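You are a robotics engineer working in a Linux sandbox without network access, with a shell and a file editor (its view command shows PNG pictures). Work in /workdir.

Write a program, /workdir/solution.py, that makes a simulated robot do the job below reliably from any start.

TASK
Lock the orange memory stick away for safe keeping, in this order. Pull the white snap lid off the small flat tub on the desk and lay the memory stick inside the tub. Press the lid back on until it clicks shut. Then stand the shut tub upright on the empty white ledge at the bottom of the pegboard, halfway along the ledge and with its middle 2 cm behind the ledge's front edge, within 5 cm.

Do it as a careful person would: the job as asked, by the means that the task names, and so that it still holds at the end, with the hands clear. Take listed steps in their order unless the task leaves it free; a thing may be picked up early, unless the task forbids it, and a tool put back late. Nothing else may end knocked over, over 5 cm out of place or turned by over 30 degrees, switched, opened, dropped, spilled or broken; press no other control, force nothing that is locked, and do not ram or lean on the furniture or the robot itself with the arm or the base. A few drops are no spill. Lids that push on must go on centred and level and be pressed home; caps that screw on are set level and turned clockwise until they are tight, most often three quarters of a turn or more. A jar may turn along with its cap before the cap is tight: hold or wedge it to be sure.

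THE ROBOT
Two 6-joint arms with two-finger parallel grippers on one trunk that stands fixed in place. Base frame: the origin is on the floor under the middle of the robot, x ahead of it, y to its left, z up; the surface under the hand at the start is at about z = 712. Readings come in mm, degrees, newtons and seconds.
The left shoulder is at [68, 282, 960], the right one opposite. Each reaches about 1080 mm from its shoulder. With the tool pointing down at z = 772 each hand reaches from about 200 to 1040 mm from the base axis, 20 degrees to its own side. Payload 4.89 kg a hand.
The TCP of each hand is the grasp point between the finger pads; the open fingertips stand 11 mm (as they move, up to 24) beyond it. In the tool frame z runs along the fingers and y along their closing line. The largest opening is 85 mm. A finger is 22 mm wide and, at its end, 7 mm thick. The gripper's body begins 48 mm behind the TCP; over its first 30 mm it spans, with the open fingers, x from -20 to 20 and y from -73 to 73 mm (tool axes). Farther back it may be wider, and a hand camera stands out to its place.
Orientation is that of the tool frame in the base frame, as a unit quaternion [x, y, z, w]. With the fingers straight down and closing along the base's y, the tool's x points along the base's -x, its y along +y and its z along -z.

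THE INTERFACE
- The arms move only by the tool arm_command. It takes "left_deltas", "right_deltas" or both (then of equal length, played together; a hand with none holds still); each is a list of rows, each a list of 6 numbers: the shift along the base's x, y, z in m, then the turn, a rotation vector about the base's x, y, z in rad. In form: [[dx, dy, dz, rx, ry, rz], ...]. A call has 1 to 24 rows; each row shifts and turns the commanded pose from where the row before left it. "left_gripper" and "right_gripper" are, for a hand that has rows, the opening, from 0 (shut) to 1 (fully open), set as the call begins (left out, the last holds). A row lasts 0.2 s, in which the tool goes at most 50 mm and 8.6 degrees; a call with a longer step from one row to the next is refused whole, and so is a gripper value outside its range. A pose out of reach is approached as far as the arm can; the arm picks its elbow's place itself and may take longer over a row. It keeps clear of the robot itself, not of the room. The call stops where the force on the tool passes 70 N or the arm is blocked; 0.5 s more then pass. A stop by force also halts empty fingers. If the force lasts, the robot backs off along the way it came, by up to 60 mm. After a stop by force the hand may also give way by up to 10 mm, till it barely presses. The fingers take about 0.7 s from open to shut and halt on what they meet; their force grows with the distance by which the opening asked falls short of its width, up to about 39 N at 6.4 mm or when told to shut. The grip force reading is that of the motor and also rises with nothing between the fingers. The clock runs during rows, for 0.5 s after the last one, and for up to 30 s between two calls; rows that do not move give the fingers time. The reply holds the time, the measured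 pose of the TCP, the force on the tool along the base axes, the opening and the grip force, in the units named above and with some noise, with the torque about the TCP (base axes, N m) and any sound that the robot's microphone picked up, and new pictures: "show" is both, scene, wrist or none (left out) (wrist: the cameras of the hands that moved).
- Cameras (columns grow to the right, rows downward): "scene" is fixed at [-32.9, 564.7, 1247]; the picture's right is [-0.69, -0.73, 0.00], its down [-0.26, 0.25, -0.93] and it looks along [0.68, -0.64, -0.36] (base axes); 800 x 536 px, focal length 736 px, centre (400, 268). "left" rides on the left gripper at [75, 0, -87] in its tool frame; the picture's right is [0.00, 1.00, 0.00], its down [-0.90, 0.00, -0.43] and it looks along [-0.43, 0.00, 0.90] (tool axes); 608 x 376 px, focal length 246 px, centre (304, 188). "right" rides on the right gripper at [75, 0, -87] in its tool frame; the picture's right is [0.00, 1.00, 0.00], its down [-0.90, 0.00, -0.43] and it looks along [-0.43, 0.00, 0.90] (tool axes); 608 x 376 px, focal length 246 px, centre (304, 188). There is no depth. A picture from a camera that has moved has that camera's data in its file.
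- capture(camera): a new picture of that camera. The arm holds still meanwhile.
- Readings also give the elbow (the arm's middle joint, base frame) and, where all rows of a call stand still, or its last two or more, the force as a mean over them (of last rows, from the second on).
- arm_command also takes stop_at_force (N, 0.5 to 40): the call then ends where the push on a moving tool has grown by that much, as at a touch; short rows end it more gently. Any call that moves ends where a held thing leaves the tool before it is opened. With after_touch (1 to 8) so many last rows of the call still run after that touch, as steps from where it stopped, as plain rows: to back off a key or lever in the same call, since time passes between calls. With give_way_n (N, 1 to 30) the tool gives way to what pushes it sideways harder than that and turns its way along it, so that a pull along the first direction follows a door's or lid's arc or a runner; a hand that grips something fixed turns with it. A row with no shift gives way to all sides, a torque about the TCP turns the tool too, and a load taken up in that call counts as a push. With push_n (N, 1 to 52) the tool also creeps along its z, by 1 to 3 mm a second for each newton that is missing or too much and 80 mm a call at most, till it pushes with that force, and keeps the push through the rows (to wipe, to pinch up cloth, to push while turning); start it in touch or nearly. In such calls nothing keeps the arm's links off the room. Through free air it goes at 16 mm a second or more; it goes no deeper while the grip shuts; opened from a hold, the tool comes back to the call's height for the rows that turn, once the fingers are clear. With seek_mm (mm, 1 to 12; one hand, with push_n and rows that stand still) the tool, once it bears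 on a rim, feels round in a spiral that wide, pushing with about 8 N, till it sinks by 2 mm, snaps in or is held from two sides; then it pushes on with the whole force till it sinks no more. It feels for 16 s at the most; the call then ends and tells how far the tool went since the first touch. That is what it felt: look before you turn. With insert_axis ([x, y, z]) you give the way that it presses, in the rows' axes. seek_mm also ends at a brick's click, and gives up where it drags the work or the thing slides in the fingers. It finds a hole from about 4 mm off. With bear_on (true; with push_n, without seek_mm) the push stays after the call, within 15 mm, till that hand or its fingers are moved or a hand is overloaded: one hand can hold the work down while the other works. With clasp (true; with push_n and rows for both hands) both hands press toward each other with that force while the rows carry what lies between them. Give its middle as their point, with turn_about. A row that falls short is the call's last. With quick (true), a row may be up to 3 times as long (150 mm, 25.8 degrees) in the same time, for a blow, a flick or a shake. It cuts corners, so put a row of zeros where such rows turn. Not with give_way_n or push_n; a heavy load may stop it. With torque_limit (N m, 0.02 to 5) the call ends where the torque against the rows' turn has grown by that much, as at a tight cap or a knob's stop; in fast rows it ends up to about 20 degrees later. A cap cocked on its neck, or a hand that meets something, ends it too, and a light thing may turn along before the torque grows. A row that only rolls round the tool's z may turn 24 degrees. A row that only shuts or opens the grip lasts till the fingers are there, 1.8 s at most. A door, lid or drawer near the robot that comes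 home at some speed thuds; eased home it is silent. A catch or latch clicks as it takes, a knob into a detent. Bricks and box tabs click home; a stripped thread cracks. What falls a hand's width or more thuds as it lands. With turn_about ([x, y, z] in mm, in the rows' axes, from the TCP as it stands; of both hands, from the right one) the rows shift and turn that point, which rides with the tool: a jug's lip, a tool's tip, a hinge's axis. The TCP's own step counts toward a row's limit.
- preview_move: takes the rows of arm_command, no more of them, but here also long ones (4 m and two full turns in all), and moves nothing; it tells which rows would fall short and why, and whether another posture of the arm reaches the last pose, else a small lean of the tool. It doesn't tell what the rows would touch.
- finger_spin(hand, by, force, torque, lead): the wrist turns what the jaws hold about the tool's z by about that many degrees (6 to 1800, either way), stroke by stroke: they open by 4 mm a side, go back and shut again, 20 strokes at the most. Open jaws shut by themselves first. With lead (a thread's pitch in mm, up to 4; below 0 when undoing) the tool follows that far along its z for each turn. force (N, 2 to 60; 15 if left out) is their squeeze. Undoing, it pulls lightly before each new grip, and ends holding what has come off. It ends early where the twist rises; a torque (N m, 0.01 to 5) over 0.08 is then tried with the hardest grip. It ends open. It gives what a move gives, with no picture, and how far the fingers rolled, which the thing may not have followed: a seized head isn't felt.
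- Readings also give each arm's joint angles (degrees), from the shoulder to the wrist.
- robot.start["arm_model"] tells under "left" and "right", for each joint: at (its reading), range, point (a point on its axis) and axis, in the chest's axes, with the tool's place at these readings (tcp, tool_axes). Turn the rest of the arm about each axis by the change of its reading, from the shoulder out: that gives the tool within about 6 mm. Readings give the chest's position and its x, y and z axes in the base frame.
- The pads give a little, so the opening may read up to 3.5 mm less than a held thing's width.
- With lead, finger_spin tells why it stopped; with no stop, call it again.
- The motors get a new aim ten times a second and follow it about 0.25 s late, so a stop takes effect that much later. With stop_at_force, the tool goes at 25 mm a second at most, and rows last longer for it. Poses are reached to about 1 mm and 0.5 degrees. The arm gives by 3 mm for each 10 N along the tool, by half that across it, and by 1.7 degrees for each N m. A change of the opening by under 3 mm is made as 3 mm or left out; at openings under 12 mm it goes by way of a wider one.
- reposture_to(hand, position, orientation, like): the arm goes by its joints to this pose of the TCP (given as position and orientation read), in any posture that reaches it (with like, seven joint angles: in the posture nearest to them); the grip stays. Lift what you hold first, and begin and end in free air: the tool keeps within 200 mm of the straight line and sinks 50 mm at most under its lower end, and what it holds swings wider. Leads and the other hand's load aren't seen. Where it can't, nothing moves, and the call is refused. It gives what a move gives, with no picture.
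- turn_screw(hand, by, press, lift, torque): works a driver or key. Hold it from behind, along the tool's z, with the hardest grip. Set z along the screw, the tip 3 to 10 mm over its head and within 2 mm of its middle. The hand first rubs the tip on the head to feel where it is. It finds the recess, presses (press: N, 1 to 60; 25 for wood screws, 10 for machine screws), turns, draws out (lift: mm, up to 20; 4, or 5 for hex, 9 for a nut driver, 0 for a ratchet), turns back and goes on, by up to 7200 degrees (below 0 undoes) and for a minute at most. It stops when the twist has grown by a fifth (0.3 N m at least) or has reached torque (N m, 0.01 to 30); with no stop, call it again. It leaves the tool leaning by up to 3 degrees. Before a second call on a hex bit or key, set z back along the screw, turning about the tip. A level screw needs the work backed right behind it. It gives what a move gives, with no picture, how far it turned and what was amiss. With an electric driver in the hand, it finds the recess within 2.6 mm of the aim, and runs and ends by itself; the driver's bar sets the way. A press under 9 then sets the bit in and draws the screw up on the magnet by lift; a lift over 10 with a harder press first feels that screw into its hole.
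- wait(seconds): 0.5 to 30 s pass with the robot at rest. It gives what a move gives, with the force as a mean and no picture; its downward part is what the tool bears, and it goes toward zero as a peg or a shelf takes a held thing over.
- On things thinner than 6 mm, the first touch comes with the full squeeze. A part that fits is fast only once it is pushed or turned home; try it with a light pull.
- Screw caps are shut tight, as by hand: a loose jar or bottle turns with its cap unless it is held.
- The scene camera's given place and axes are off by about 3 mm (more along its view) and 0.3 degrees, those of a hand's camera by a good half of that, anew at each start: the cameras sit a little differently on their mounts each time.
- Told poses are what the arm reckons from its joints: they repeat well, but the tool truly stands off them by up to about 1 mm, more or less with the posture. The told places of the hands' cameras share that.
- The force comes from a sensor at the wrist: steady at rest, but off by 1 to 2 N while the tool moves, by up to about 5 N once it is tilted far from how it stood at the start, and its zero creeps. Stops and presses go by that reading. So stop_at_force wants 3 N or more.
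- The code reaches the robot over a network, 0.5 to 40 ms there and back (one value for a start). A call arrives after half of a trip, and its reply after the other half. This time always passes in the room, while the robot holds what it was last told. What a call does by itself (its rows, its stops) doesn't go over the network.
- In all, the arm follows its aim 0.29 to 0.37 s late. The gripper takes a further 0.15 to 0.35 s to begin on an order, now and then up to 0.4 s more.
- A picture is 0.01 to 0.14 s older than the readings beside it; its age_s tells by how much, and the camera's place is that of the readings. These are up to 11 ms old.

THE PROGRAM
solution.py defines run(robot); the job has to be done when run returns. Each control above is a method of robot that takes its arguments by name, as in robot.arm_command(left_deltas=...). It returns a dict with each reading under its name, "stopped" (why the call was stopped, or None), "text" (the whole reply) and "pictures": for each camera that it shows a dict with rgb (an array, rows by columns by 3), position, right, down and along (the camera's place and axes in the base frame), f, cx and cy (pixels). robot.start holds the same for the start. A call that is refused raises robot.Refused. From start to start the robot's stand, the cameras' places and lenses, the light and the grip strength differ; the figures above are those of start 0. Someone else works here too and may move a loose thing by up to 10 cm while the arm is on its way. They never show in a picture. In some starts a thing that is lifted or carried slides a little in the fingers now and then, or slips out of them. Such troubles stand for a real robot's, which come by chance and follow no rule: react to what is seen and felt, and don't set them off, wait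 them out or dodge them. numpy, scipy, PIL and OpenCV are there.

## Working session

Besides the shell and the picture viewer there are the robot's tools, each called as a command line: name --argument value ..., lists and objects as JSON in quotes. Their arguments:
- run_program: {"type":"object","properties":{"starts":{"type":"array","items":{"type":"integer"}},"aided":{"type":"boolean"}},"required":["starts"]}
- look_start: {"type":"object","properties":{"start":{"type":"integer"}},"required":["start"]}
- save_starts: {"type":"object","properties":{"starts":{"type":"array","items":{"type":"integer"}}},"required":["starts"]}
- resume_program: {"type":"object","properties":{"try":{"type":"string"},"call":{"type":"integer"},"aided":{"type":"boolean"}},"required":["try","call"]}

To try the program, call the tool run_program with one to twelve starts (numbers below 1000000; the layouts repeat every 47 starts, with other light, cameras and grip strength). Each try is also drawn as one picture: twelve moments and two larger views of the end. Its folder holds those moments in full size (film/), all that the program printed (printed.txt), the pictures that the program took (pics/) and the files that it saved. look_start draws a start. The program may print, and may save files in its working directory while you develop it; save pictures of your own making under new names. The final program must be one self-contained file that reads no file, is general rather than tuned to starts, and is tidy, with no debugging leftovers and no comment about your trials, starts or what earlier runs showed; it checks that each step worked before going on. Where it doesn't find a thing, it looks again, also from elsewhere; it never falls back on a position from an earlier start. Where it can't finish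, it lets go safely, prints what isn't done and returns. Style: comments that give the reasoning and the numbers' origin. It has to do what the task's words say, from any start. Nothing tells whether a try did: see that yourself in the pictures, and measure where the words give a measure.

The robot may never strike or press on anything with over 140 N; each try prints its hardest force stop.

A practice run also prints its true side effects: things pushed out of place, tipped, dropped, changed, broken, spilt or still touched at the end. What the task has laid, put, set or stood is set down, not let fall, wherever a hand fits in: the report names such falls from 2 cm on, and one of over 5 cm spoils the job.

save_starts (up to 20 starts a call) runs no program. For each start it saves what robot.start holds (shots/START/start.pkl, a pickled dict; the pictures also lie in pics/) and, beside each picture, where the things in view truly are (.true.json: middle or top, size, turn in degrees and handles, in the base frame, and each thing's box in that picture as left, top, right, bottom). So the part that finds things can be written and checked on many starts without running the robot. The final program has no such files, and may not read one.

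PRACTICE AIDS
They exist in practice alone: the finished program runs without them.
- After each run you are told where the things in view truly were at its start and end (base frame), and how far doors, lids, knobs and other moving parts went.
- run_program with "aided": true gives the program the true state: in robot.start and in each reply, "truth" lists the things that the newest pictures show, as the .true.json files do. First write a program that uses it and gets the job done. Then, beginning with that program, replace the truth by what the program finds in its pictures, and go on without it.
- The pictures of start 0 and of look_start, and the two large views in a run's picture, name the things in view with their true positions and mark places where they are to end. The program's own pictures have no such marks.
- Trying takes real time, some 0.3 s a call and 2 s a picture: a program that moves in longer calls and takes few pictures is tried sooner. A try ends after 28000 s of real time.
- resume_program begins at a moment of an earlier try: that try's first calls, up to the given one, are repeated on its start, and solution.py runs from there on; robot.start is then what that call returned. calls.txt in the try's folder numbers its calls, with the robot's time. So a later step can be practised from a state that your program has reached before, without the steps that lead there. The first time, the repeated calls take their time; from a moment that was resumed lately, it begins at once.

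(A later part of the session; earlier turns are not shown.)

```bash
cd /workdir; cat > mont.py <<'E'
import pickle,cv2,numpy as np,sys
def load(s): return pickle.load(open(f'shots/{s}/start.pkl','rb'))
if __name__=='__main__':
    ss=[1,4,5,7,16,31]
    ims=[cv2.resize(load(s)['pictures']['scene']['rgb'],(800,536)) for s in ss]
    M=np.vstack([np.hstack(ims[i:i+2]) for i in range(0,6,2)])
    cv2.imwrite('m_scene.png',M[:,:,::-1])
    for s in range(47):
        p=load(s)['pictures']
        print(s,p['scene']['position'],p['scene']['along'],p['scene']['f'],p['scene']['rgb'].shape,p['left']['f'],p['left']['rgb'].shape,p['right']['f'],load(s)['chest position'])
E
python3 mont.py; grep -h -o '{"name": "flat tub lid"[^}]*}' shots/*/pics/*.true.json | head -5;  grep -h -o '{"name": "spotted washi tape"[^}]*}' shots/*/pics/*.true.json | head -3; grep -h -o '{"name": "sticker pack"[^}]*}' shots/*/pics/*.true.json | head -3
```

```text
0 [ -32.9  564.7 1247. ] [ 0.6762 -0.6416 -0.3621] 736.3 (536, 800, 3) 246.5 (376, 608, 3) 246.5 [-0.0, 0.1, 959.9]
1 [ 153.3 -843.9 1125.9] [ 0.4447  0.8695 -0.215 ] 703.6 (536, 800, 3) 246.5 (376, 608, 3) 246.5 [0.1, 0.2, 960.0]
2 [ 184.6  783.  1267.9] [ 0.4191 -0.8468 -0.3275] 736.3 (536, 800, 3) 246.5 (376, 608, 3) 246.5 [-0.0, 0.0, 959.9]
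3 [ 438.3 -761.6 1118. ] [ 0.1306  0.9667 -0.2202] 640.5 (536, 800, 3) 246.5 (376, 608, 3) 246.5 [-0.1, -0.1, 960.0]
4 [  44.   543.5 1193.9] [ 0.6156 -0.7367 -0.2799] 674.7 (536, 800, 3) 246.5 (376, 608, 3) 246.5 [0.2, 0.0, 960.1]
5 [ 156.6  677.3 1250.3] [ 0.4827 -0.8085 -0.3367] 682.3 (536, 800, 3) 246.5 (376, 608, 3) 246.5 [-0.0, 0.1, 960.0]
6 [ 322.8 -722.5 1199.4] [ 0.2612  0.9147 -0.3084] 625.2 (536, 800, 3) 246.5 (376, 608, 3) 246.5 [-0.0, -0.1, 960.1]
7 [  106.  -1042.3  1338.5] [ 0.3944  0.8556 -0.3352] 736.3 (536, 800, 3) 246.5 (376, 608, 3) 246.5 [-0.0, 0.1, 960.0]
8 [ 771.3  836.9 1142.4] [-0.1542 -0.9695 -0.1907] 701.5 (536, 800, 3) 246.5 (376, 608, 3) 246.5 [0.2, -0.2, 960.1]
9 [  47.2 -562.  1136. ] [ 0.609   0.752  -0.2523] 629.6 (536, 800, 3) 246.5 (376, 608, 3) 246.5 [0.1, -0.2, 960.0]
10 [-146.4  854.7 1358. ] [ 0.6326 -0.7062 -0.3179] 736.3 (536, 800, 3) 246.5 (376, 608, 3) 246.5 [-0.0, -0.1, 960.1]
11 [ 121.4 -642.1 1220.3] [ 0.5137  0.788  -0.3393] 601.8 (536, 800, 3) 246.5 (376, 608, 3) 246.5 [0.0, 0.0, 960.0]
12 [  94.2  708.9 1278.8] [ 0.5315 -0.7687 -0.3559] 703.0 (536, 800, 3) 246.5 (376, 608, 3) 246.5 [0.0, -0.1, 960.1]
13 [  83.5 -726.7 1103.7] [ 0.543   0.8127 -0.2113] 659.2 (536, 800, 3) 246.5 (376, 608, 3) 246.5 [-0.1, -0.1, 960.1]
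14 [ 285.8 -762.5 1148.4] [ 0.3057  0.9163 -0.2587] 629.4 (536, 800, 3) 246.5 (376, 608, 3) 246.5 [-0.0, 0.1, 959.9]
15 [  88.7  737.9 1173.3] [ 0.5418 -0.8038 -0.2457] 708.7 (536, 800, 3) 246.5 (376, 608, 3) 246.5 [-0.1, 0.2, 960.1]
16 [ 611.6  786.5 1301.9] [ 0.0137 -0.926  -0.3773] 736.3 (536, 800, 3) 246.5 (376, 608, 3) 246.5 [-0.1, 0.1, 960.1]
17 [ 629.4 -749.9 1239.4] [-0.0755  0.9294 -0.3614] 603.0 (536, 800, 3) 246.5 (376, 608, 3) 246.5 [-0.1, 0.1, 959.9]
18 [ 127.1 -620.4 1152.2] [ 0.5043  0.8136 -0.2894] 671.7 (536, 800, 3) 246.5 (376, 608, 3) 246.5 [0.1, -0.1, 960.0]
19 [ 445.4 -842.2 1247.5] [ 0.1293  0.9259 -0.3549] 626.5 (536, 800, 3) 246.5 (376, 608, 3) 246.5 [-0.1, 0.0, 959.9]
20 [ 112.6 -703.8 1087.1] [ 0.5107  0.8438 -0.1646] 607.1 (536, 800, 3) 246.5 (376, 608, 3) 246.5 [0.1, -0.1, 959.9]
21 [ 331.1 -701.8 1229.3] [ 0.2546  0.9035 -0.3448] 608.7 (536, 800, 3) 246.5 (376, 608, 3) 246.5 [0.1, -0.2, 960.1]
22 [ 801.6  761.7 1183. ] [-0.1937 -0.9509 -0.2413] 710.2 (536, 800, 3) 246.5 (376, 608, 3) 246.5 [0.1, -0.2, 959.9]
23 [ 143.7  741.7 1214.9] [ 0.4703 -0.828  -0.3053] 736.3 (536, 800, 3) 246.5 (376, 608, 3) 246.5 [0.0, -0.1, 959.9]
24 [ 144.6  714.  1313.7] [ 0.484  -0.7793 -0.398 ] 696.1 (536, 800, 3) 246.5 (376, 608, 3) 246.5 [0.2, 0.2, 960.0]
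25 [ 235.4  763.4 1124.3] [ 0.3849 -0.9045 -0.1837] 732.2 (536, 800, 3) 246.5 (376, 608, 3) 246.5 [0.0, -0.2, 960.0]
26 [-121.2 -901.2 1171.5] [ 0.5913  0.7807 -0.2022] 736.3 (536, 800, 3) 246.5 (376, 608, 3) 246.5 [0.2, -0.0, 959.9]
27 [ 237.5  701.2 1258.5] [ 0.3879 -0.8583 -0.3359] 708.8 (536, 800, 3) 246.5 (376, 608, 3) 246.5 [0.0, -0.0, 960.0]
28 [ 216.3  750.9 1236. ] [ 0.409  -0.858  -0.3109] 709.0 (536, 800, 3) 246.5 (376, 608, 3) 246.5 [0.0, 0.1, 960.1]
29 [ 309.2  702.6 1289.8] [ 0.3181 -0.8702 -0.3763] 703.7 (536, 800, 3) 246.5 (376, 608, 3) 246.5 [-0.2, 0.1, 960.1]
30 [ 300.2  836.5 1274.4] [ 0.305  -0.8923 -0.3327] 736.3 (536, 800, 3) 246.5 (376, 608, 3) 246.5 [0.1, -0.2, 960.2]
31 [  164.3 -1131.4  1422.6] [ 0.3244  0.8679 -0.3762] 736.3 (536, 800, 3) 246.5 (376, 608, 3) 246.5 [0.1, -0.1, 960.0]
32 [ 138.5  681.1 1297.8] [ 0.4867 -0.7882 -0.3768] 704.7 (536, 800, 3) 246.5 (376, 608, 3) 246.5 [-0.1, 0.0, 960.1]
33 [ 318.1  745.4 1167.8] [ 0.3133 -0.9191 -0.2389] 696.8 (536, 800, 3) 246.5 (376, 608, 3) 246.5 [0.0, 0.0, 959.9]
34 [ 815.3 -773.5 1277.4] [-0.2756  0.8873 -0.3698] 684.9 (536, 800, 3) 246.5 (376, 608, 3) 246.5 [-0.2, 0.0, 960.0]
35 [ 297.   789.7 1233.5] [ 0.3118 -0.9041 -0.2924] 736.3 (536, 800, 3) 246.5 (376, 608, 3) 246.5 [0.2, 0.1, 960.0]
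36 [ 339.4  785.2 1245.1] [ 0.2877 -0.9011 -0.3243] 705.2 (536, 800, 3) 246.5 (376, 608, 3) 246.5 [0.0, -0.0, 960.0]
37 [  182.1 -1054.   1262.2] [ 0.328   0.9043 -0.2732] 736.3 (536, 800, 3) 246.5 (376, 608, 3) 246.5 [0.1, 0.1, 960.1]
38 [  44.4 -540.3 1269.9] [ 0.6063  0.6769 -0.4173] 634.5 (536, 800, 3) 246.5 (376, 608, 3) 246.5 [0.0, 0.0, 960.0]
39 [  51.8 -676.8 1134. ] [ 0.5727  0.7853 -0.2353] 669.4 (536, 800, 3) 246.5 (376, 608, 3) 246.5 [-0.1, -0.2, 960.0]
40 [ 548.4 -795.4 1234.4] [ 0.0151  0.9395 -0.3422] 627.7 (536, 800, 3) 246.5 (376, 608, 3) 246.5 [-0.1, -0.1, 959.9]
41 [  40.9  640.7 1137.6] [ 0.6021 -0.7697 -0.212 ] 703.7 (536, 800, 3) 246.5 (376, 608, 3) 246.5 [-0.1, 0.1, 959.9]
42 [  12.5 -994.9 1229.1] [ 0.4697  0.8424 -0.2642] 736.3 (536, 800, 3) 246.5 (376, 608, 3) 246.5 [0.0, 0.1, 960.2]
43 [ 157.6  709.9 1190.8] [ 0.4789 -0.8358 -0.2684] 693.2 (536, 800, 3) 246.5 (376, 608, 3) 246.5 [-0.1, 0.1, 960.0]
44 [  -3.4 -615.6 1112.2] [ 0.6448  0.7332 -0.2159] 662.8 (536, 800, 3) 246.5 (376, 608, 3) 246.5 [0.0, -0.0, 959.9]
45 [  92.9  677.4 1144.5] [ 0.5483 -0.8071 -0.2192] 698.3 (536, 800, 3) 246.5 (376, 608, 3) 246.5 [-0.1, -0.1, 960.0]
46 [ 430.7 -801.9 1158.5] [ 0.1421  0.9538 -0.2647] 630.9 (536, 800, 3) 246.5 (376, 608, 3) 246.5 [0.1, -0.0, 959.9]
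{"name": "flat tub lid", "centre": [550.0, 0.0, 743.0], "size": [111.0, 62.0, 13.0], "yaw": -90.0, "tilt": 0, "foot_top_z": [737.0, 750.0], "box": [140, 53, 214, 94]}
{"name": "flat tub lid", "centre": [550.0, 0.0, 743.0], "size": [111.0, 62.0, 13.0], "yaw": -90.0, "tilt": 0, "foot_top_z": [737.0, 750.0], "box": [374, 110, 431, 140]}
{"name": "flat tub lid", "centre": [550.0, 0.0, 743.0], "size": [111.0, 62.0, 13.0], "yaw": -90.0, "tilt": 0, "foot_top_z": [737.0, 750.0], "box": [435, 412, 489, 471]}
{"name": "flat tub lid", "centre": [550.0, 100.0, 743.0], "size": [111.0, 62.0, 13.0], "yaw": -90.0, "tilt": 0, "foot_top_z": [737.0, 750.0], "box": [190, 129, 253, 161]}
{"name": "flat tub lid", "centre": [550.0, 100.0, 743.0], "size": [111.0, 62.0, 13.0], "yaw": -90.0, "tilt": 0, "foot_top_z": [737.0, 750.0], "box": [388, 99, 458, 135]}
{"name": "spotted washi tape", "centre": [420.0, 300.0, 719.0], "size": [48.0, 42.0, 15.0], "yaw": -90.0, "tilt": 0, "foot_top_z": [712.0, 727.0], "box": [272, 0, 303, 32]}
{"name": "spotted washi tape", "centre": [420.0, 300.0, 719.0], "size": [48.0, 42.0, 15.0], "yaw": -90.0, "tilt": 0, "foot_top_z": [712.0, 727.0], "box": [534, 35, 567, 64]}
{"name": "spotted washi tape", "centre": [420.0, 300.0, 719.0], "size": [48.0, 42.0, 15.0], "yaw": -90.0, "tilt": 0, "foot_top_z": [712.0, 727.0], "box": [288, 333, 316, 352]}
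{"name": "sticker pack", "centre": [966.0, 163.0, 1148.0], "size": [130.0, 4.0, 56.0], "yaw": -90.0, "tilt": 0, "foot_top_z": [1120.0, 1176.0]}
{"name": "sticker pack", "centre": [966.0, 163.0, 1148.0], "size": [130.0, 4.0, 56.0], "yaw": -90.0, "tilt": 0, "foot_top_z": [1120.0, 1176.0]}
{"name": "sticker pack", "centre": [966.0, 163.0, 1148.0], "size": [130.0, 4.0, 56.0], "yaw": -90.0, "tilt": 0, "foot_top_z": [1120.0, 1176.0], "box": [522, 75, 578, 111]}
```

View /workdir/m_scene.png

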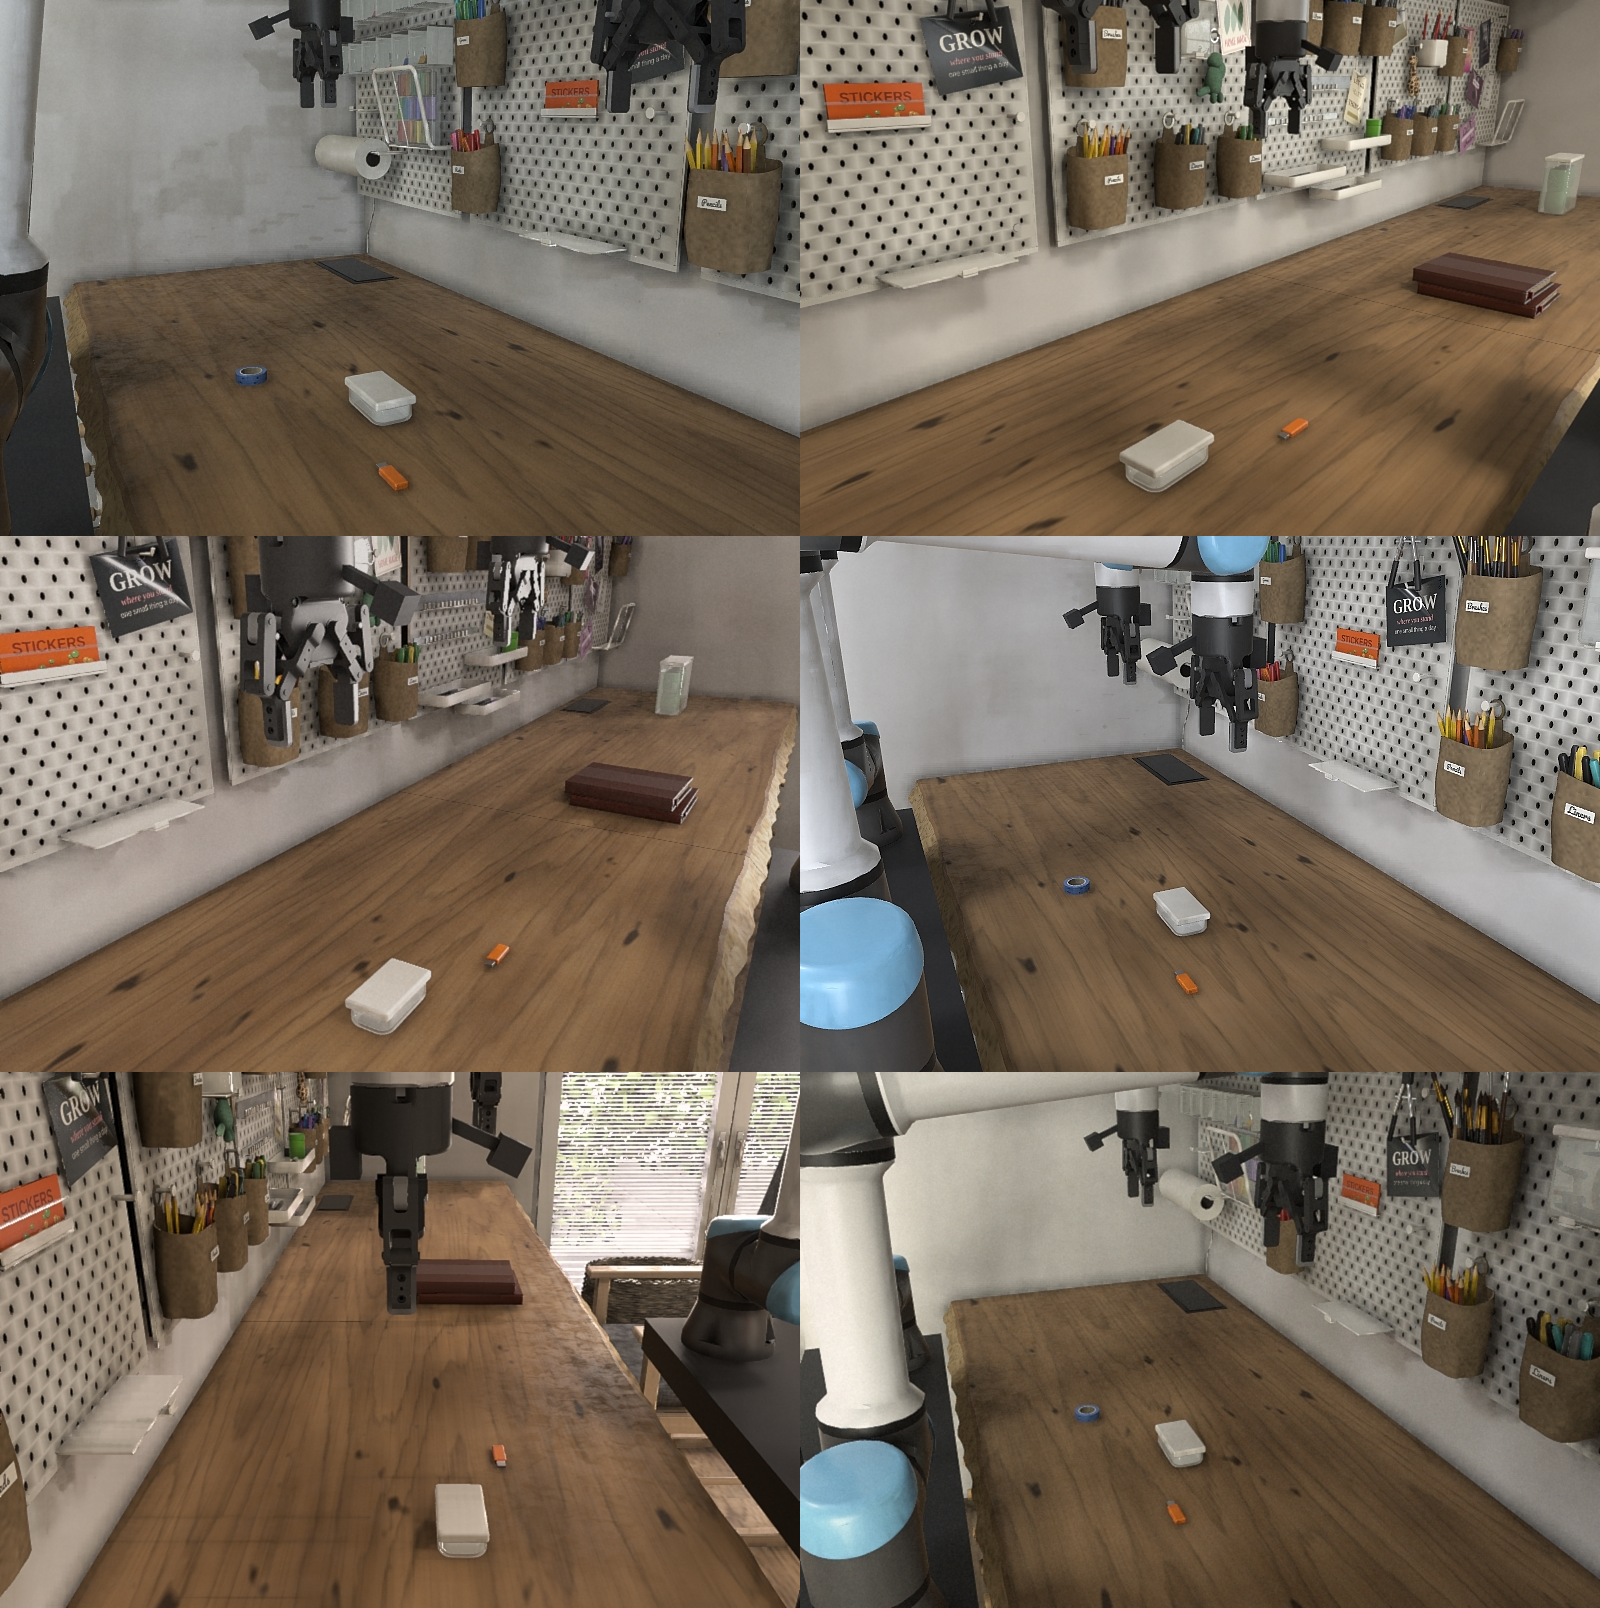

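```bash
mkdir -p /workdir/dev; cd /workdir/dev; cat > base.py <<'E'
import math, pickle
import numpy as np, cv2
from scipy.spatial.transform import Rotation as Rot

def unit(v):
    v=np.asarray(v,float); return v/np.linalg.norm(v)
def frame(z,x):
    z=unit(z); x=np.asarray(x,float); x=unit(x-z*(x@z)); return np.column_stack([x,np.cross(z,x),z])
def down(yaw=0.):
    return Rot.from_euler('z',yaw,degrees=True).as_matrix()@np.diag([-1.,1,-1])
class Bot:
    def __init__(s,robot):
        s.r=robot; s.last=robot.start; s.n=0; s.shots={}
    def pos(s,h): return np.array(s.last[h+'_position'],float)
    def rot(s,h): return Rot.from_quat(s.last[h+'_orientation']).as_matrix()
    def force(s,h): return np.array(s.last[h+'_wrist_force'],float)
    def width(s,h): return s.last[h+'_width']
    def cmd(s,**k):
        s.last=s.r.arm_command(**k)
        if s.last['stopped']: print('   stopped:',s.last['stopped'])
        return s.last
    def rows(s,h,p,R,step=40,turn=7.5,n=None):
        p0,R0=s.pos(h),s.rot(h)
        d=np.asarray(p,float)-p0 if p is not None else np.zeros(3)
        w=Rot.from_matrix(R@R0.T).as_rotvec() if R is not None else np.zeros(3)
        n=n or max(1,math.ceil(np.linalg.norm(d)/step),math.ceil(np.degrees(np.linalg.norm(w))/turn))
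        return [list(map(float,np.r_[d/n/1000,w/n]))]*n
    def move(s,h,p=None,R=None,grip=None,step=40,turn=7.5,**k):
        rows=s.rows(h,p,R,step,turn)
        while rows:
            a={h+'_deltas':rows[:24]}; rows=rows[24:]
            if grip is not None: a[h+'_gripper']=grip/85.
            r=s.cmd(**a,**k)
            if r['stopped']: break
        return r
    def grip(s,h,w,n=5):
        return s.cmd(**{h+'_deltas':[[0.]*6]*n,h+'_gripper':w/85.})
    def shot(s,c,name=None):
        r=s.r.capture(camera=c); p=r['pictures'][c]
        if name:
            s.shots[name]=dict(p,state={k:v for k,v in s.last.items() if k not in('pictures','arm_model')},truth=r.get('truth'))
            pickle.dump(s.shots,open('shots.pkl','wb'))
        return p
    def say(s,h,tag=''):
        l=s.last
        print(tag,'t',l['t'],h,l[h+'_position'],'z',np.round(s.rot(h)[:,2],3),'F',l[h+'_wrist_force'],'T',l[h+'_wrist_torque'],'w',l[h+'_width'],l[h+'_grasp_force'],'q',l[h+'_joint angles'],{k:v for k,v in l.items() if 'sound' in k or 'heard' in k})
def truth(r,name):
    t=r['truth']
    if isinstance(t,dict): t=t.get('things',t)
    for x in t:
        if x['name']==name: return x
E
cat > e1.py <<'E'
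def run(robot):
    b=Bot(robot)
    print(robot.start['truth'])
    c=np.array([550.,100,712])
    b.move('left',c+[0,0,200],down(0)); b.say('left'); print(b.last['text']); print(b.last.keys()); b.shot('left','top200')
    b.move('left',c+[0,0,90],down(0)); b.say('left'); b.shot('left','top90')
    b.move('left',c+[0,0,90],down(-90)); b.say('left'); b.shot('left','top90r')
    for tilt,back in [(50,90),(30,90),(20,80)]:
        a=math.radians(tilt); z=np.array([0,-math.cos(a),-math.sin(a)])
        b.move('left',c+[0,back,35],frame(z,[0,0,1]) if False else frame(z,[0,-1,0.01]) ); b.say('left'); b.shot('left','side%d'%tilt); b.shot('scene','s_side%d'%tilt)
    b.move('left',c+[0,150,200]);
    b.move('left',c+[0,150,300],down(0)); b.say('left')
    b.move('left',[760,153,1020],down(0)); b.say('left'); b.shot('left','ledge0')
    a=math.radians(30); z=np.array([math.cos(a),0,-math.sin(a)])
    b.move('left',[800,153,1000],frame(z,[-1,0,-1])); b.say('left'); b.shot('left','ledge1'); b.shot('scene','s_ledge1')
E
cat > kin.py <<'E'
import numpy as np,pickle
from scipy.spatial.transform import Rotation as Rot
AM=pickle.load(open('/workdir/shots/0/start.pkl','rb'))['arm_model']
def fk(h,q):
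    m=AM[h]; R=np.eye(3); t=np.zeros(3); pts=[]; axs=[]
    for i in range(7):
        p=np.array(m['point'][i]); a=np.array(m['axis'][i])
        pts.append(R@p+t+[0,0,960]); axs.append(R@a)
        if np.linalg.norm(a)==0: continue
        Ri=Rot.from_rotvec(a/np.linalg.norm(a)*np.radians(q[i]-m['at'][i])).as_matrix()
        t=R@(p-Ri@p)+t; R=R@Ri
    return R@np.array(m['tcp'])+t+[0,0,960], R@np.array(m['tool_axes']).T, np.array(pts), np.array(axs)
def ik(h,p,R,q0,it=60):
    q=np.array(q0,float)
    for _ in range(it):
        pp,RR,pts,axs=fk(h,q)
        e=np.r_[p-pp,300*Rot.from_matrix(R@RR.T).as_rotvec()]
        if np.linalg.norm(e)<0.05: break
        J=np.array([np.r_[np.cross(axs[i],pp-pts[i]),300*axs[i]] for i in range(7)]).T
        dq=J.T@np.linalg.solve(J@J.T+4*np.eye(6),e)
        dq*=min(1,0.3/np.abs(dq).max()); q+=np.degrees(dq)
    return q,np.linalg.norm(e)
def path(h,poses,q0=None,n=20,verbose=True):
    q=np.array(AM[h]['at'] if q0 is None else q0,float)
    for p,R in poses:
        p0,R0,_,_=fk(h,q); w=Rot.from_matrix(R@R0.T).as_rotvec(); mx=0; qs=[]
        for k in range(1,n+1):
            q,e=ik(h,p0+(np.array(p)-p0)*k/n,Rot.from_rotvec(w*k/n).as_matrix()@R0,q); mx=max(mx,e); qs.append(q)
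        qs=np.array(qs)
        if verbose: print(h,np.round(p),'q',np.round(q).astype(int),'err %.1f'%mx,'q5 range %.0f %.0f'%(qs[:,5].min(),qs[:,5].max()),'w1',np.round(fk(h,q)[2][4]),'w2',np.round(fk(h,q)[2][5]))
    return q
E
python3 - <<'E'
from base import *; from kin import *
c=np.array([550.,100,712])
P=[(c+[0,0,200],down(0)),(c+[0,0,90],down(0)),(c+[0,0,90],down(90))]
for tilt,back in [(50,90),(30,90),(20,80)]:
    a=math.radians(tilt); z=np.array([0,-math.cos(a),-math.sin(a)])
    P.append((c+[0,back,35],frame(z,[0,-1,0.01])))
path('left',P)
print(down(90))
E
```

```text
left [550. 100. 912.] q [ 20  19   0 103 122  90  20] err 0.0 q5 range 90 90 w1 [ 499.  253. 1154.] w2 [ 456.  134. 1154.]
left [550. 100. 802.] q [ 20  29   0 109 137  90  20] err 0.0 q5 range 90 90 w1 [ 499.  253. 1044.] w2 [ 456.  134. 1044.]
left [550. 100. 802.] q [ 20  29   0 109 137  90 110] err 0.0 q5 range 90 90 w1 [ 499.  253. 1044.] w2 [ 456.  134. 1044.]
left [550. 190. 747.] q [ -7  35   0 125 154  50  81] err 0.0 q5 range 50 88 w1 [436. 459. 943.] w2 [451. 333. 943.]
left [550. 190. 747.] q [-13  40   0 124 143  33  64] err 0.0 q5 range 33 49 w1 [430. 502. 905.] w2 [460. 378. 905.]
left [550. 180. 747.] q [-14  44   0 122 132  24  53] err 0.0 q5 range 24 32 w1 [438. 510. 886.] w2 [470. 387. 886.]
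[[-2.22044605e-16 -1.00000000e+00  0.00000000e+00]
 [-1.00000000e+00  2.22044605e-16  0.00000000e+00]
 [ 0.00000000e+00  0.00000000e+00 -1.00000000e+00]]
```

```bash
cd /workdir/dev; sed -i 's/down(-90)/down(90)/' e1.py; cat base.py e1.py > ../solution.py
```

```text
(no output)
```

run_program --starts '[0]' --aided true

```text
start 0: the program ran to its end; ended at 20 s after 22 calls; force stops 0; side effects: none; picture: runs/004_start0/film.png
truly, at the start (base frame, mm): flat clear tub middle [550.0, 100.0, 724.0], turned -90.0 degrees; memory stick middle [480.0, -78.0, 716.0], turned 0.0 degrees; big pegboard ledge top [923.0, 153.0, 916.0], turned -90.0 degrees; coloured pencil middle [910.0, -170.0, 1020.0], turned -146.0 degrees; coloured pencil middle [910.0, -151.0, 1020.0], turned -133.0 degrees; coloured pencil middle [910.0, -134.0, 1020.0], turned -141.0 degrees; coloured pencil middle [916.0, -178.0, 1019.0], turned -155.0 degrees; coloured pencil middle [910.0, -113.0, 1020.0], turned -167.0 degrees; coloured pencil middle [920.0, -147.0, 1020.0], turned -8.0 degrees; coloured pencil middle [917.0, -120.0, 1019.0], turned 117.0 degrees; jute pouch middle [935.0, -148.0, 1258.0], turned -90.0 degrees; coloured pencil middle [923.0, -164.0, 1017.0], turned 143.0 degrees; coloured pencil middle [924.0, -105.0, 1016.0], turned -135.0 degrees; felt pen middle [912.0, -332.0, 1017.0], turned -52.0 degrees; felt pen middle [912.0, -347.0, 1017.0], turned 122.0 degrees; jute pouch middle [935.0, -142.0, 1022.0], turned -90.0 degrees
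truly, at the end (base frame, mm): flat clear tub middle [550.0, 100.0, 724.0], turned -90.0 degrees; memory stick middle [480.0, -78.0, 716.0], turned 0.0 degrees; big pegboard ledge top [923.0, 153.0, 916.0], turned -90.0 degrees; sticker pack middle [965.0, 213.0, 1148.0], turned -90.0 degrees; coloured pencil middle [924.0, -105.0, 1016.0], turned -135.0 degrees; coloured pencil middle [910.0, -113.0, 1020.0], turned -167.0 degrees; postcard middle [965.0, 59.0, 1222.0], turned -90.0 degrees; felt pen middle [912.0, 426.0, 1010.0], turned 56.0 degrees; felt pen middle [927.0, 425.0, 1014.0], turned 152.0 degrees; jute pouch middle [935.0, -142.0, 1022.0], turned -90.0 degrees; coloured pencil middle [954.0, -133.0, 1022.0], turned -10.0 degrees; jute pouch middle [935.0, 457.0, 1022.0], turned -90.0 degrees; coloured pencil middle [923.0, -164.0, 1017.0], turned 143.0 degrees; coloured pencil middle [910.0, -170.0, 1020.0], turned -146.0 degrees; coloured pencil middle [916.0, -178.0, 1019.0], turned -155.0 degrees; flat tub lid middle [550.0, 100.0, 743.0], turned -90.0 degrees
21.9, 90.1, 20.0] {}
t: 2.4
left_position: [549.6, 99.6, 912.0]
left_orientation: [0.0, 1.0, 0.001, -0.001]
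left_wrist_force: [-0.3, 0.1, 0.1]
left_wrist_torque: [0.01, -0.06, 0.0]
left_width: 85.2
left_grasp_force: 0.0
left_joint angles: [20.0, 19.0, 0.0, 103.1, 121.9, 90.1, 20.0]
left_elbow: [187.1, 365.9, 1361.9]
right_position: [528.0, -186.7, 1154.3]
right_orientation: [0.0, 1.0, 0.0, 0.0]
right_wrist_force: [-0.6, 0.7, 0.0]
right_wrist_torque: [-0.09, -0.06, 0.0]
right_width: 85.2
right_grasp_force: 0.0
right_joint angles: [11.6, 1.9, 0.0, 86.4, 88.3, 90.0, 11.6]
right_elbow: [71.9, -410.1, 1385.3]
left joints allow a turn about the tool's z of: [190.0, -150.0]
chest position: [-0.2, 0.1, 959.9]
chest axes: [[1.0, -0.0001, 0.0002], [0.0001, 1.0, 0.0], [-0.0002, 0.0, 1.0]]
dict_keys(['stopped', 'text', 't', 'left_position', 'left_orientation', 'left_wrist_force', 'left_wrist_torque', 'left_width', 'left_grasp_force', 'left_joint angles', 'left_elbow', 'right_position', 'right_orientation', 'right_wrist_force', 'right_wrist_torque', 'right_width', 'right_grasp_force', 'right_joint angles', 'right_elbow', "left joints allow a turn about the tool's z of", 'chest position', 'chest axes', 'truth', 'pictures'])
 t 3.6 left [550.8, 99.7, 801.8] z [ 0.  0. -1.] F [0.0, 0.3, 0.3] T [-0.05, 0.0, 0.02] w 85.2 0.0 q [19.9, 28.8, 0.0, 108.5, 137.3, 90.0, 19.9] {}
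 t 6.6 left [548.7, 100.3, 801.9] z [-0.003  0.    -1.   ] F [0.1, 0.1, 0.0] T [-0.01, 0.01, 0.0] w 85.2 0.0 q [19.9, 28.7, 0.0, 108.8, 137.4, 90.0, 109.8] {}
 t 8.4 left [549.8, 189.8, 747.5] z [ 0.009 -0.64  -0.769] F [-0.2, -0.8, 1.9] T [0.36, -0.03, 0.08] w 85.2 0.1 q [-7.0, 34.4, 0.0, 125.3, 154.4, 50.5, 81.4] {}
 t 9.6 left [551.3, 190.4, 747.3] z [-0.002 -0.866 -0.5  ] F [-0.1, -0.4, 2.2] T [0.44, 0.02, 0.11] w 85.2 0.0 q [-13.5, 40.4, 0.0, 124.0, 142.2, 32.6, 64.1] {}
 t 10.6 left [550.4, 180.6, 746.9] z [ 0.005 -0.938 -0.346] F [0.0, -0.9, 2.3] T [0.51, 0.01, 0.11] w 85.2 0.1 q [-14.5, 43.8, 0.0, 122.4, 132.6, 24.5, 53.8] {}
 t 15.8 left [550.5, 250.0, 1012.2] z [ 0.002 -0.006 -1.   ] F [0.0, -0.3, 0.0] T [0.05, -0.02, 0.01] w 85.2 0.1 q [4.0, 4.1, 0.0, 105.2, 109.5, 89.6, 3.5] {}
 t 17.6 left [759.6, 152.0, 1019.8] z [-0.004  0.008 -1.   ] F [-0.1, 0.1, 0.2] T [-0.02, -0.03, 0.0] w 85.2 0.1 q [10.8, 35.9, 0.0, 60.3, 95.8, 90.4, 11.0] {}
 t 20.1 left [800.9, 153.4, 1000.7] z [ 0.868 -0.002 -0.496] F [4.5, 0.7, -0.6] T [-0.09, 0.25, 0.05] w 85.2 0.1 q [13.6, 35.3, 0.0, 98.7, 193.5, 101.6, 6.9] {}
```

```bash
cd /workdir; ls -R runs/004_start0 | head -60; cat runs/004_start0/calls.txt | cut -c1-150 | head; cat > dev/show.py <<'E'
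import pickle,cv2,numpy as np,sys
def sheet(ims,cols,out):
    h=max(i.shape[0] for i in ims); w=max(i.shape[1] for i in ims)
    ims=[cv2.copyMakeBorder(i,0,h-i.shape[0],0,w-i.shape[1],cv2.BORDER_CONSTANT) for i in ims]
    while len(ims)%cols: ims.append(ims[0]*0)
    cv2.imwrite(out,np.vstack([np.hstack(ims[i:i+cols]) for i in range(0,len(ims),cols)])[:,:,::-1])
def proj(p,P):
    d=np.asarray(P,float)-p['position']; z=d@p['along']
    return np.stack([p['cx']+p['f']*(d@p['right'])/z,p['cy']+p['f']*(d@p['down'])/z],-1)
def crop(p,P,w,h,k):
    u,v=proj(p,P); M=np.array([[k,0,w/2-k*u],[0,k,h/2-k*v]])
    return cv2.warpAffine(p['rgb'],M,(w,h),flags=cv2.INTER_CUBIC)
def lab(im,t):
    im=np.ascontiguousarray(im).copy(); cv2.putText(im,t,(4,14),0,0.5,(255,255,0),1); return im
if __name__=='__main__':
    import glob
    d=pickle.load(open(glob.glob(sys.argv[1]+'/**/shots.pkl',recursive=True)[0],'rb'))
    names=sys.argv[2:] or list(d)
    sheet([lab(d[n]['rgb'],n) for n in names],2,'/workdir/v.png')
E
python3 dev/show.py runs/004_start0 top90 top90r side50 side20 ledge0 ledge1
```

```text
runs/004_start0:
calls.txt
film
film.png
pics
printed.txt
shots.pkl
solution.py

runs/004_start0/film:
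00_0s.png
01_7s.png
02_7s.png
03_8s.png
04_10s.png
05_10s.png
06_11s.png
07_11s.png
08_16s.png
09_20s.png
10_20s.png
11_20s.png

runs/004_start0/pics:
000_left.json
000_left.png
000_right.json
000_right.png
000_scene.json
000_scene.png
002_left.json
002_left.png
004_left.json
004_left.png
007_left.json
007_left.png
009_left.json
009_left.png
010_scene.json
010_scene.png
012_left.json
012_left.png
013_scene.json
013_scene.png
015_left.json
015_left.png
016_scene.json
016_scene.png
021_left.json
021_left.png
023_left.json
023_left.png
024_scene.json
024_scene.png
1 2.4 s arm_command
2 2.4 s capture
3 3.6 s arm_command
4 3.6 s capture
5 6.6 s arm_command
6 6.6 s capture
7 8.4 s arm_command
8 8.4 s capture
9 8.4 s capture
10 9.6 s arm_command
```

View /workdir/v.png

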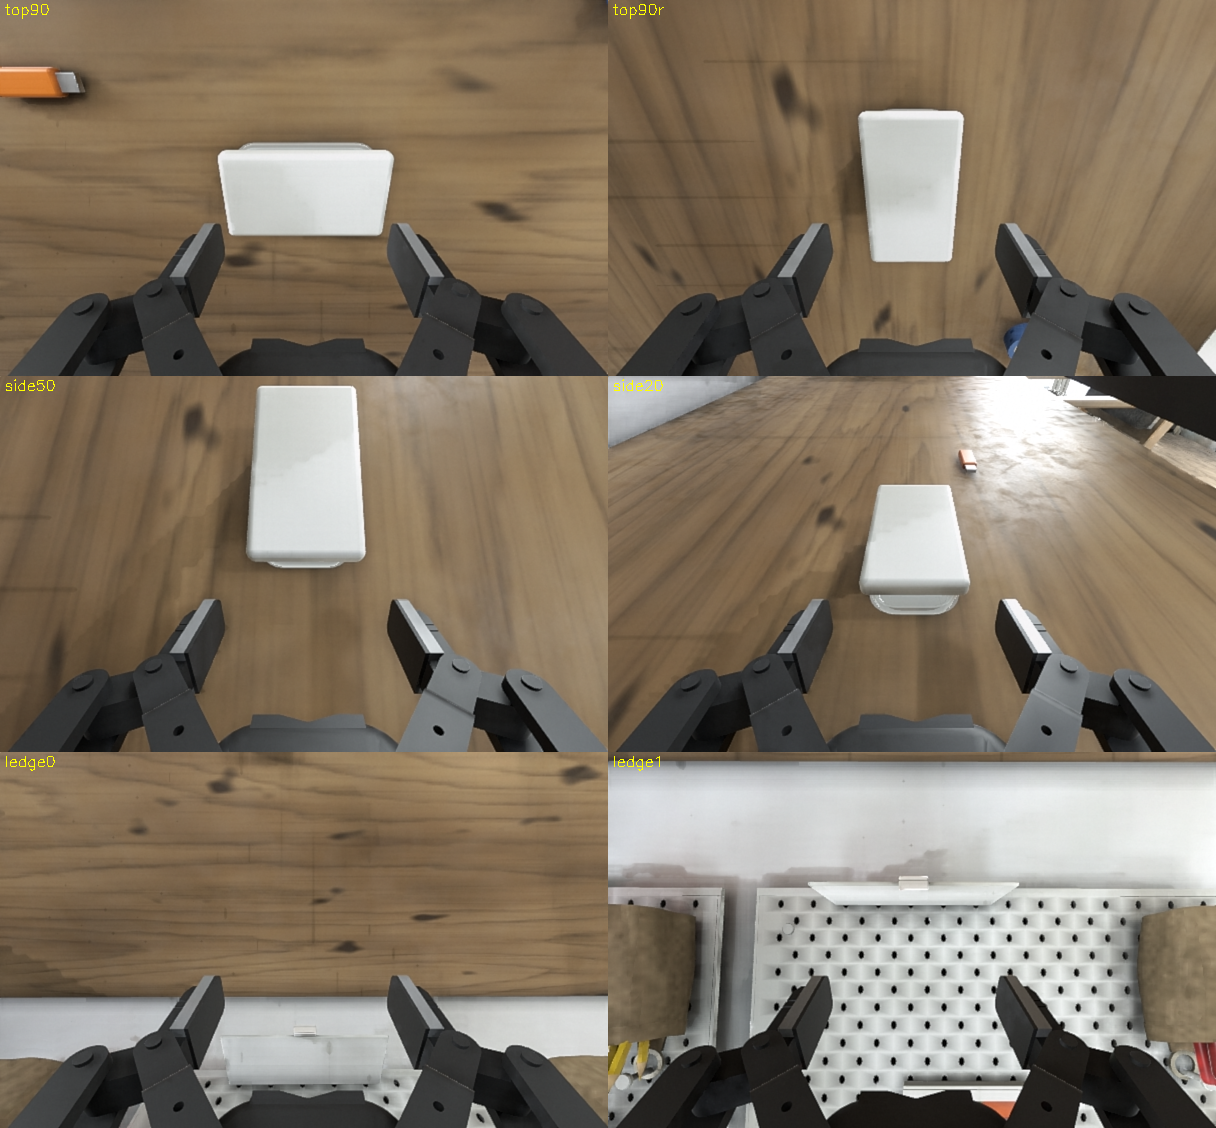

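```bash
cd /workdir/dev; python3 - <<'E'
from show import *
from mont import load
E
cp ../mont.py .; sed -i 's#shots/{s}#/workdir/shots/{s}#' mont.py; python3 - <<'E'
from show import *
from mont import load
d=pickle.load(open('../runs/004_start0/shots.pkl','rb'))
ims=[crop(d['s_side20'],[550,230,780],600,400,2.2),crop(d['side20'],[550,140,735],600,400,4)]
for s,y in [(8,50),(40,50),(25,0),(20,50)]:
    ims.append(crop(load(s)['pictures']['scene'],[550,y,730],600,400,5))
sheet(ims,2,'/workdir/v.png')
E
```

```text
(no output)
```

View /workdir/v.png

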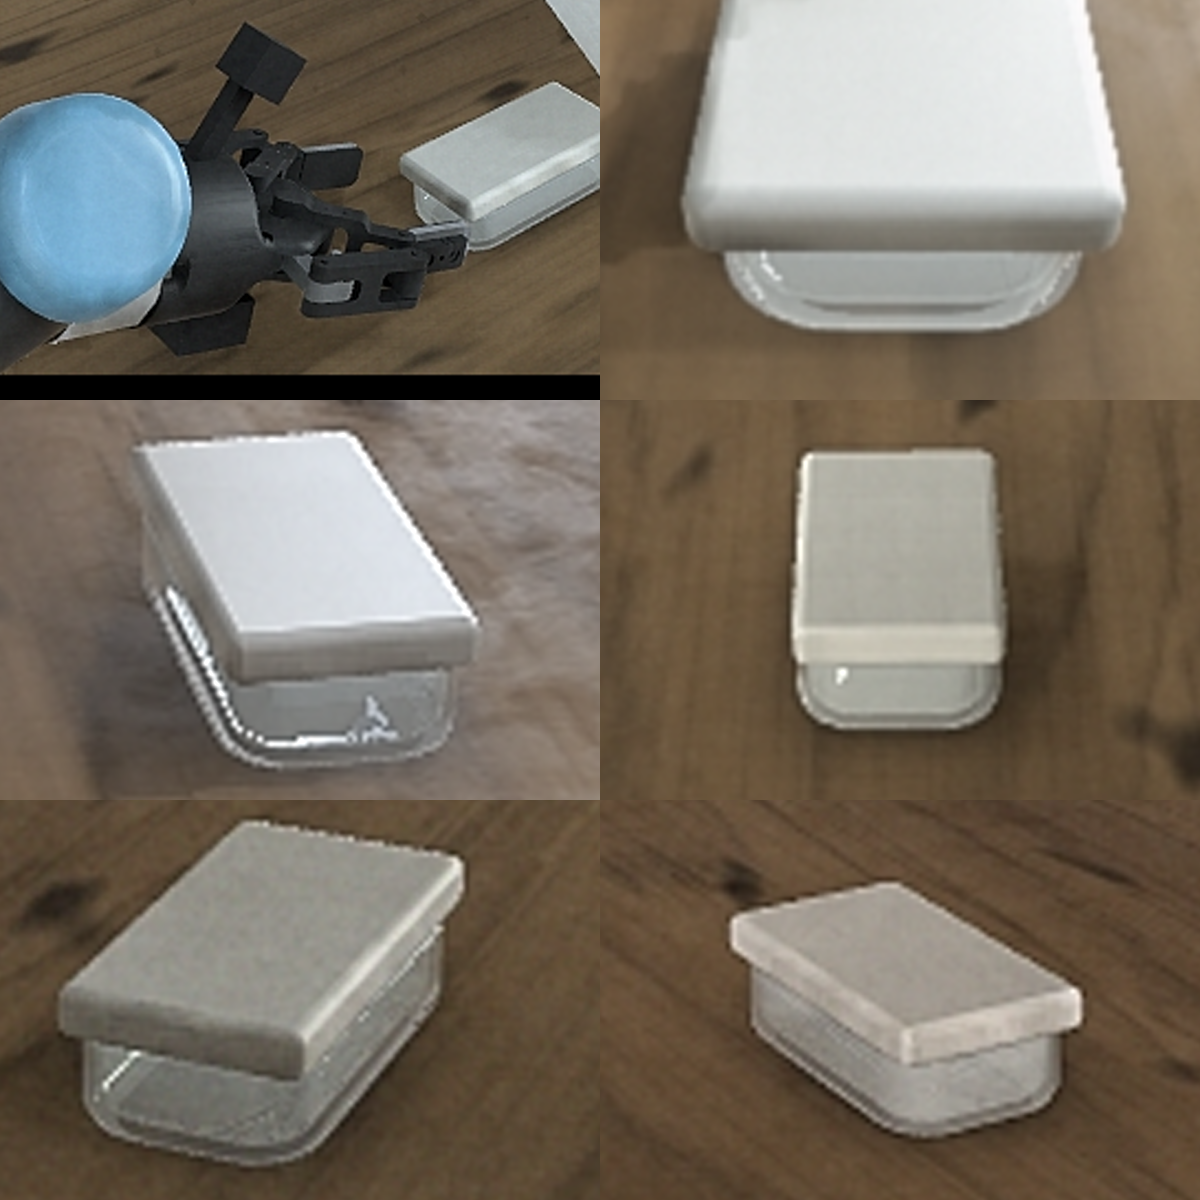

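```bash
cd /workdir/dev; python3 - <<'E'
from show import *
from mont import load
from scipy.spatial.transform import Rotation as Rot
def ortho(p,O,U,V,us,vs,k):
    uu,vv=np.meshgrid(np.arange(us[0],us[1],1/k),np.arange(vs[0],vs[1],1/k))
    P=np.array(O)+uu[...,None]*np.array(U)+vv[...,None]*np.array(V)
    m=proj(p,P).astype(np.float32)
    im=cv2.remap(p['rgb'],m[...,0],m[...,1],cv2.INTER_CUBIC)
    im=(255*(im/255.)**0.6).astype(np.uint8)
    for u in range(us[0],us[1],20):
        cv2.line(im,(int((u-us[0])*k),0),(int((u-us[0])*k),9999),(0,255,0),1); cv2.putText(im,str(u),(int((u-us[0])*k)+1,12),0,0.35,(255,255,0))
    for v in range(vs[0],vs[1],20):
        cv2.line(im,(0,int((v-vs[0])*k)),(9999,int((v-vs[0])*k)),(0,255,0),1); cv2.putText(im,str(v),(0,int((v-vs[0])*k)+12),0,0.35,(255,255,0))
    return im
ims=[]
for s,h in [(16,'left'),(40,'right')]:
    d=load(s); R=Rot.from_quat(d[h+'_orientation']).as_matrix()
    ims.append(ortho(d['pictures']['scene'],d[h+'_position'],R[:,0],R[:,2],(-100,120),(-200,40),2.5))
sheet(ims,2,'/workdir/v.png')
E
```

```text
(no output)
```

View /workdir/v.png

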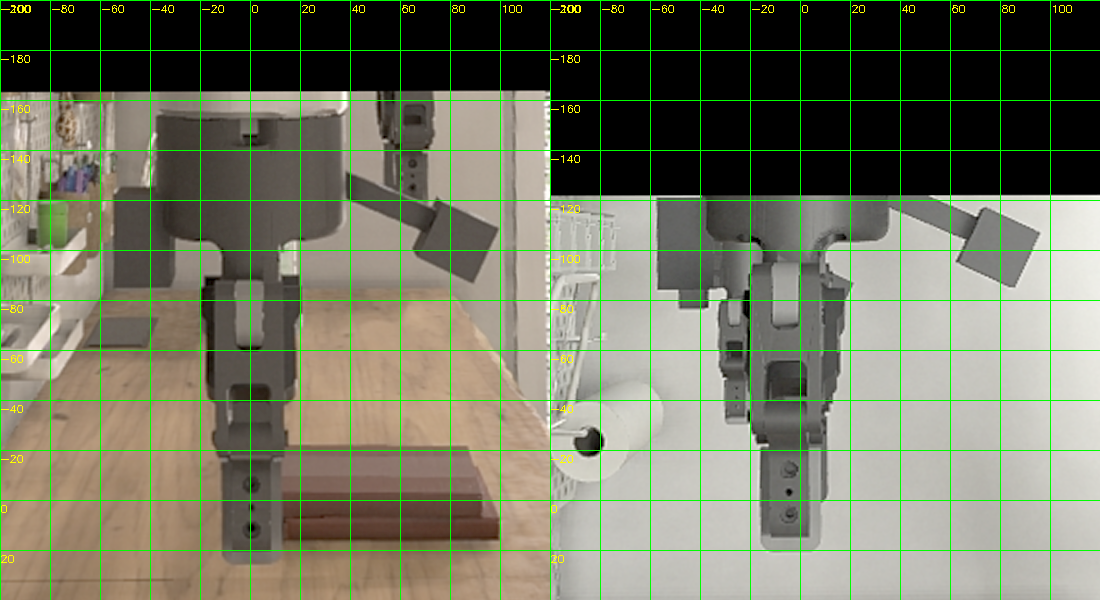

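```bash
cd /workdir/dev; cat > e2.py <<'E'
def tr(b,tag):
    r=b.r.capture(camera='scene'); o=[]
    t=r['truth']
    for n in ['flat clear tub','flat tub lid','memory stick']:
        x=truth(r,n)
        if x: o.append((n[:10],x['centre'],x['yaw'],x['tilt']))
    print('   TRUE',tag,o)
def run(robot):
    b=Bot(robot)
    c=np.array([550.,100,712])
    b.move('right',c+[0,0,120],down(90)); b.say('right')
    b.move('right',c+[0,0,46],down(90),step=20); b.move('right',c+[0,0,46],down(90)); b.say('right')
    b.grip('right',0,6); b.say('right','gripped'); b.shot('right','r_grip'); tr(b,'grip')
    b.move('right',c+[0,0,56]); b.last=robot.wait(seconds=0.5); b.say('right','lifted'); tr(b,'lift')
    T=Rot.from_euler('x',35,degrees=True).as_matrix()
    O=c+[0,0,45]; u=T[:,1]; n=T[:,2]
    b.move('right',O+46*n,T@down(90),step=10); b.move('right',O+46*n,T@down(90)); b.say('right','tilted'); tr(b,'tilt')
    RL=frame(-u,n)
    b.move('left',O+110*u+11*n+[0,80,100],RL); b.say('left')
    b.move('left',O+90*u+11*n,RL); b.say('left'); b.shot('left','l_pre')
    b.move('left',O+60*u+11*n,RL); b.say('left'); b.shot('left','l_pre2')
    b.move('left',O+30*u+11*n,RL,stop_at_force=6); b.say('left');b.say('right'); b.shot('left','l_in'); b.shot('scene','s_in')
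    b.grip('left',0,6); b.say('left','gripped'); b.say('right'); b.shot('left','l_grip'); b.shot('right','r_grip2')
    for i in range(16):
        b.cmd(right_deltas=[list(n*0.0015)+[0,0,0],[0]*6,[0]*6]); b.say('right','pull%d'%i); print('      L',b.pos('left'),b.force('left'),b.last['left_wrist_torque'],b.width('left'))
        if i%4==3: b.shot('left','l_pull%d'%i); tr(b,'pull')
    b.move('right',b.pos('right')+50*n); b.shot('left','l_off'); b.shot('scene','s_off'); b.shot('right','r_off'); tr(b,'off')
E
python3 - <<'E'
from base import *; from kin import *
c=np.array([550.,100,712]);T=Rot.from_euler('x',35,degrees=True).as_matrix()
O=c+[0,0,45]; u=T[:,1]; n=T[:,2];RL=frame(-u,n)
path('right',[(c+[0,0,120],down(90)),(O+46*n,T@down(90))],AM['right']['at'])
path('left',[(O+110*u+11*n+[0,80,100],RL),(O+30*u+11*n,RL)])
E
cat base.py e2.py > ../solution.py
```

```text
right [550. 100. 832.] q [ 36  40   0  83 123  90 -54] err 0.0 q5 range 90 90 w1 [ 543.  -61. 1074.] w2 [ 469.   41. 1074.]
right [550.  74. 795.] q [ 23  39   0 106 161  58 -62] err 0.0 q5 range 58 89 w1 [ 511. -220.  966.] w2 [ 461. -103.  966.]
left [550. 264. 929.] q [-21  13   0 119 105  40  57] err 0.0 q5 range 40 88 w1 [ 422.  549. 1113.] w2 [ 466.  430. 1113.]
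left [550. 118. 783.] q [ -4  37   0 124 156  35  84] err 0.0 q5 range 35 40 w1 [443. 437. 931.] w2 [450. 310. 931.]
```

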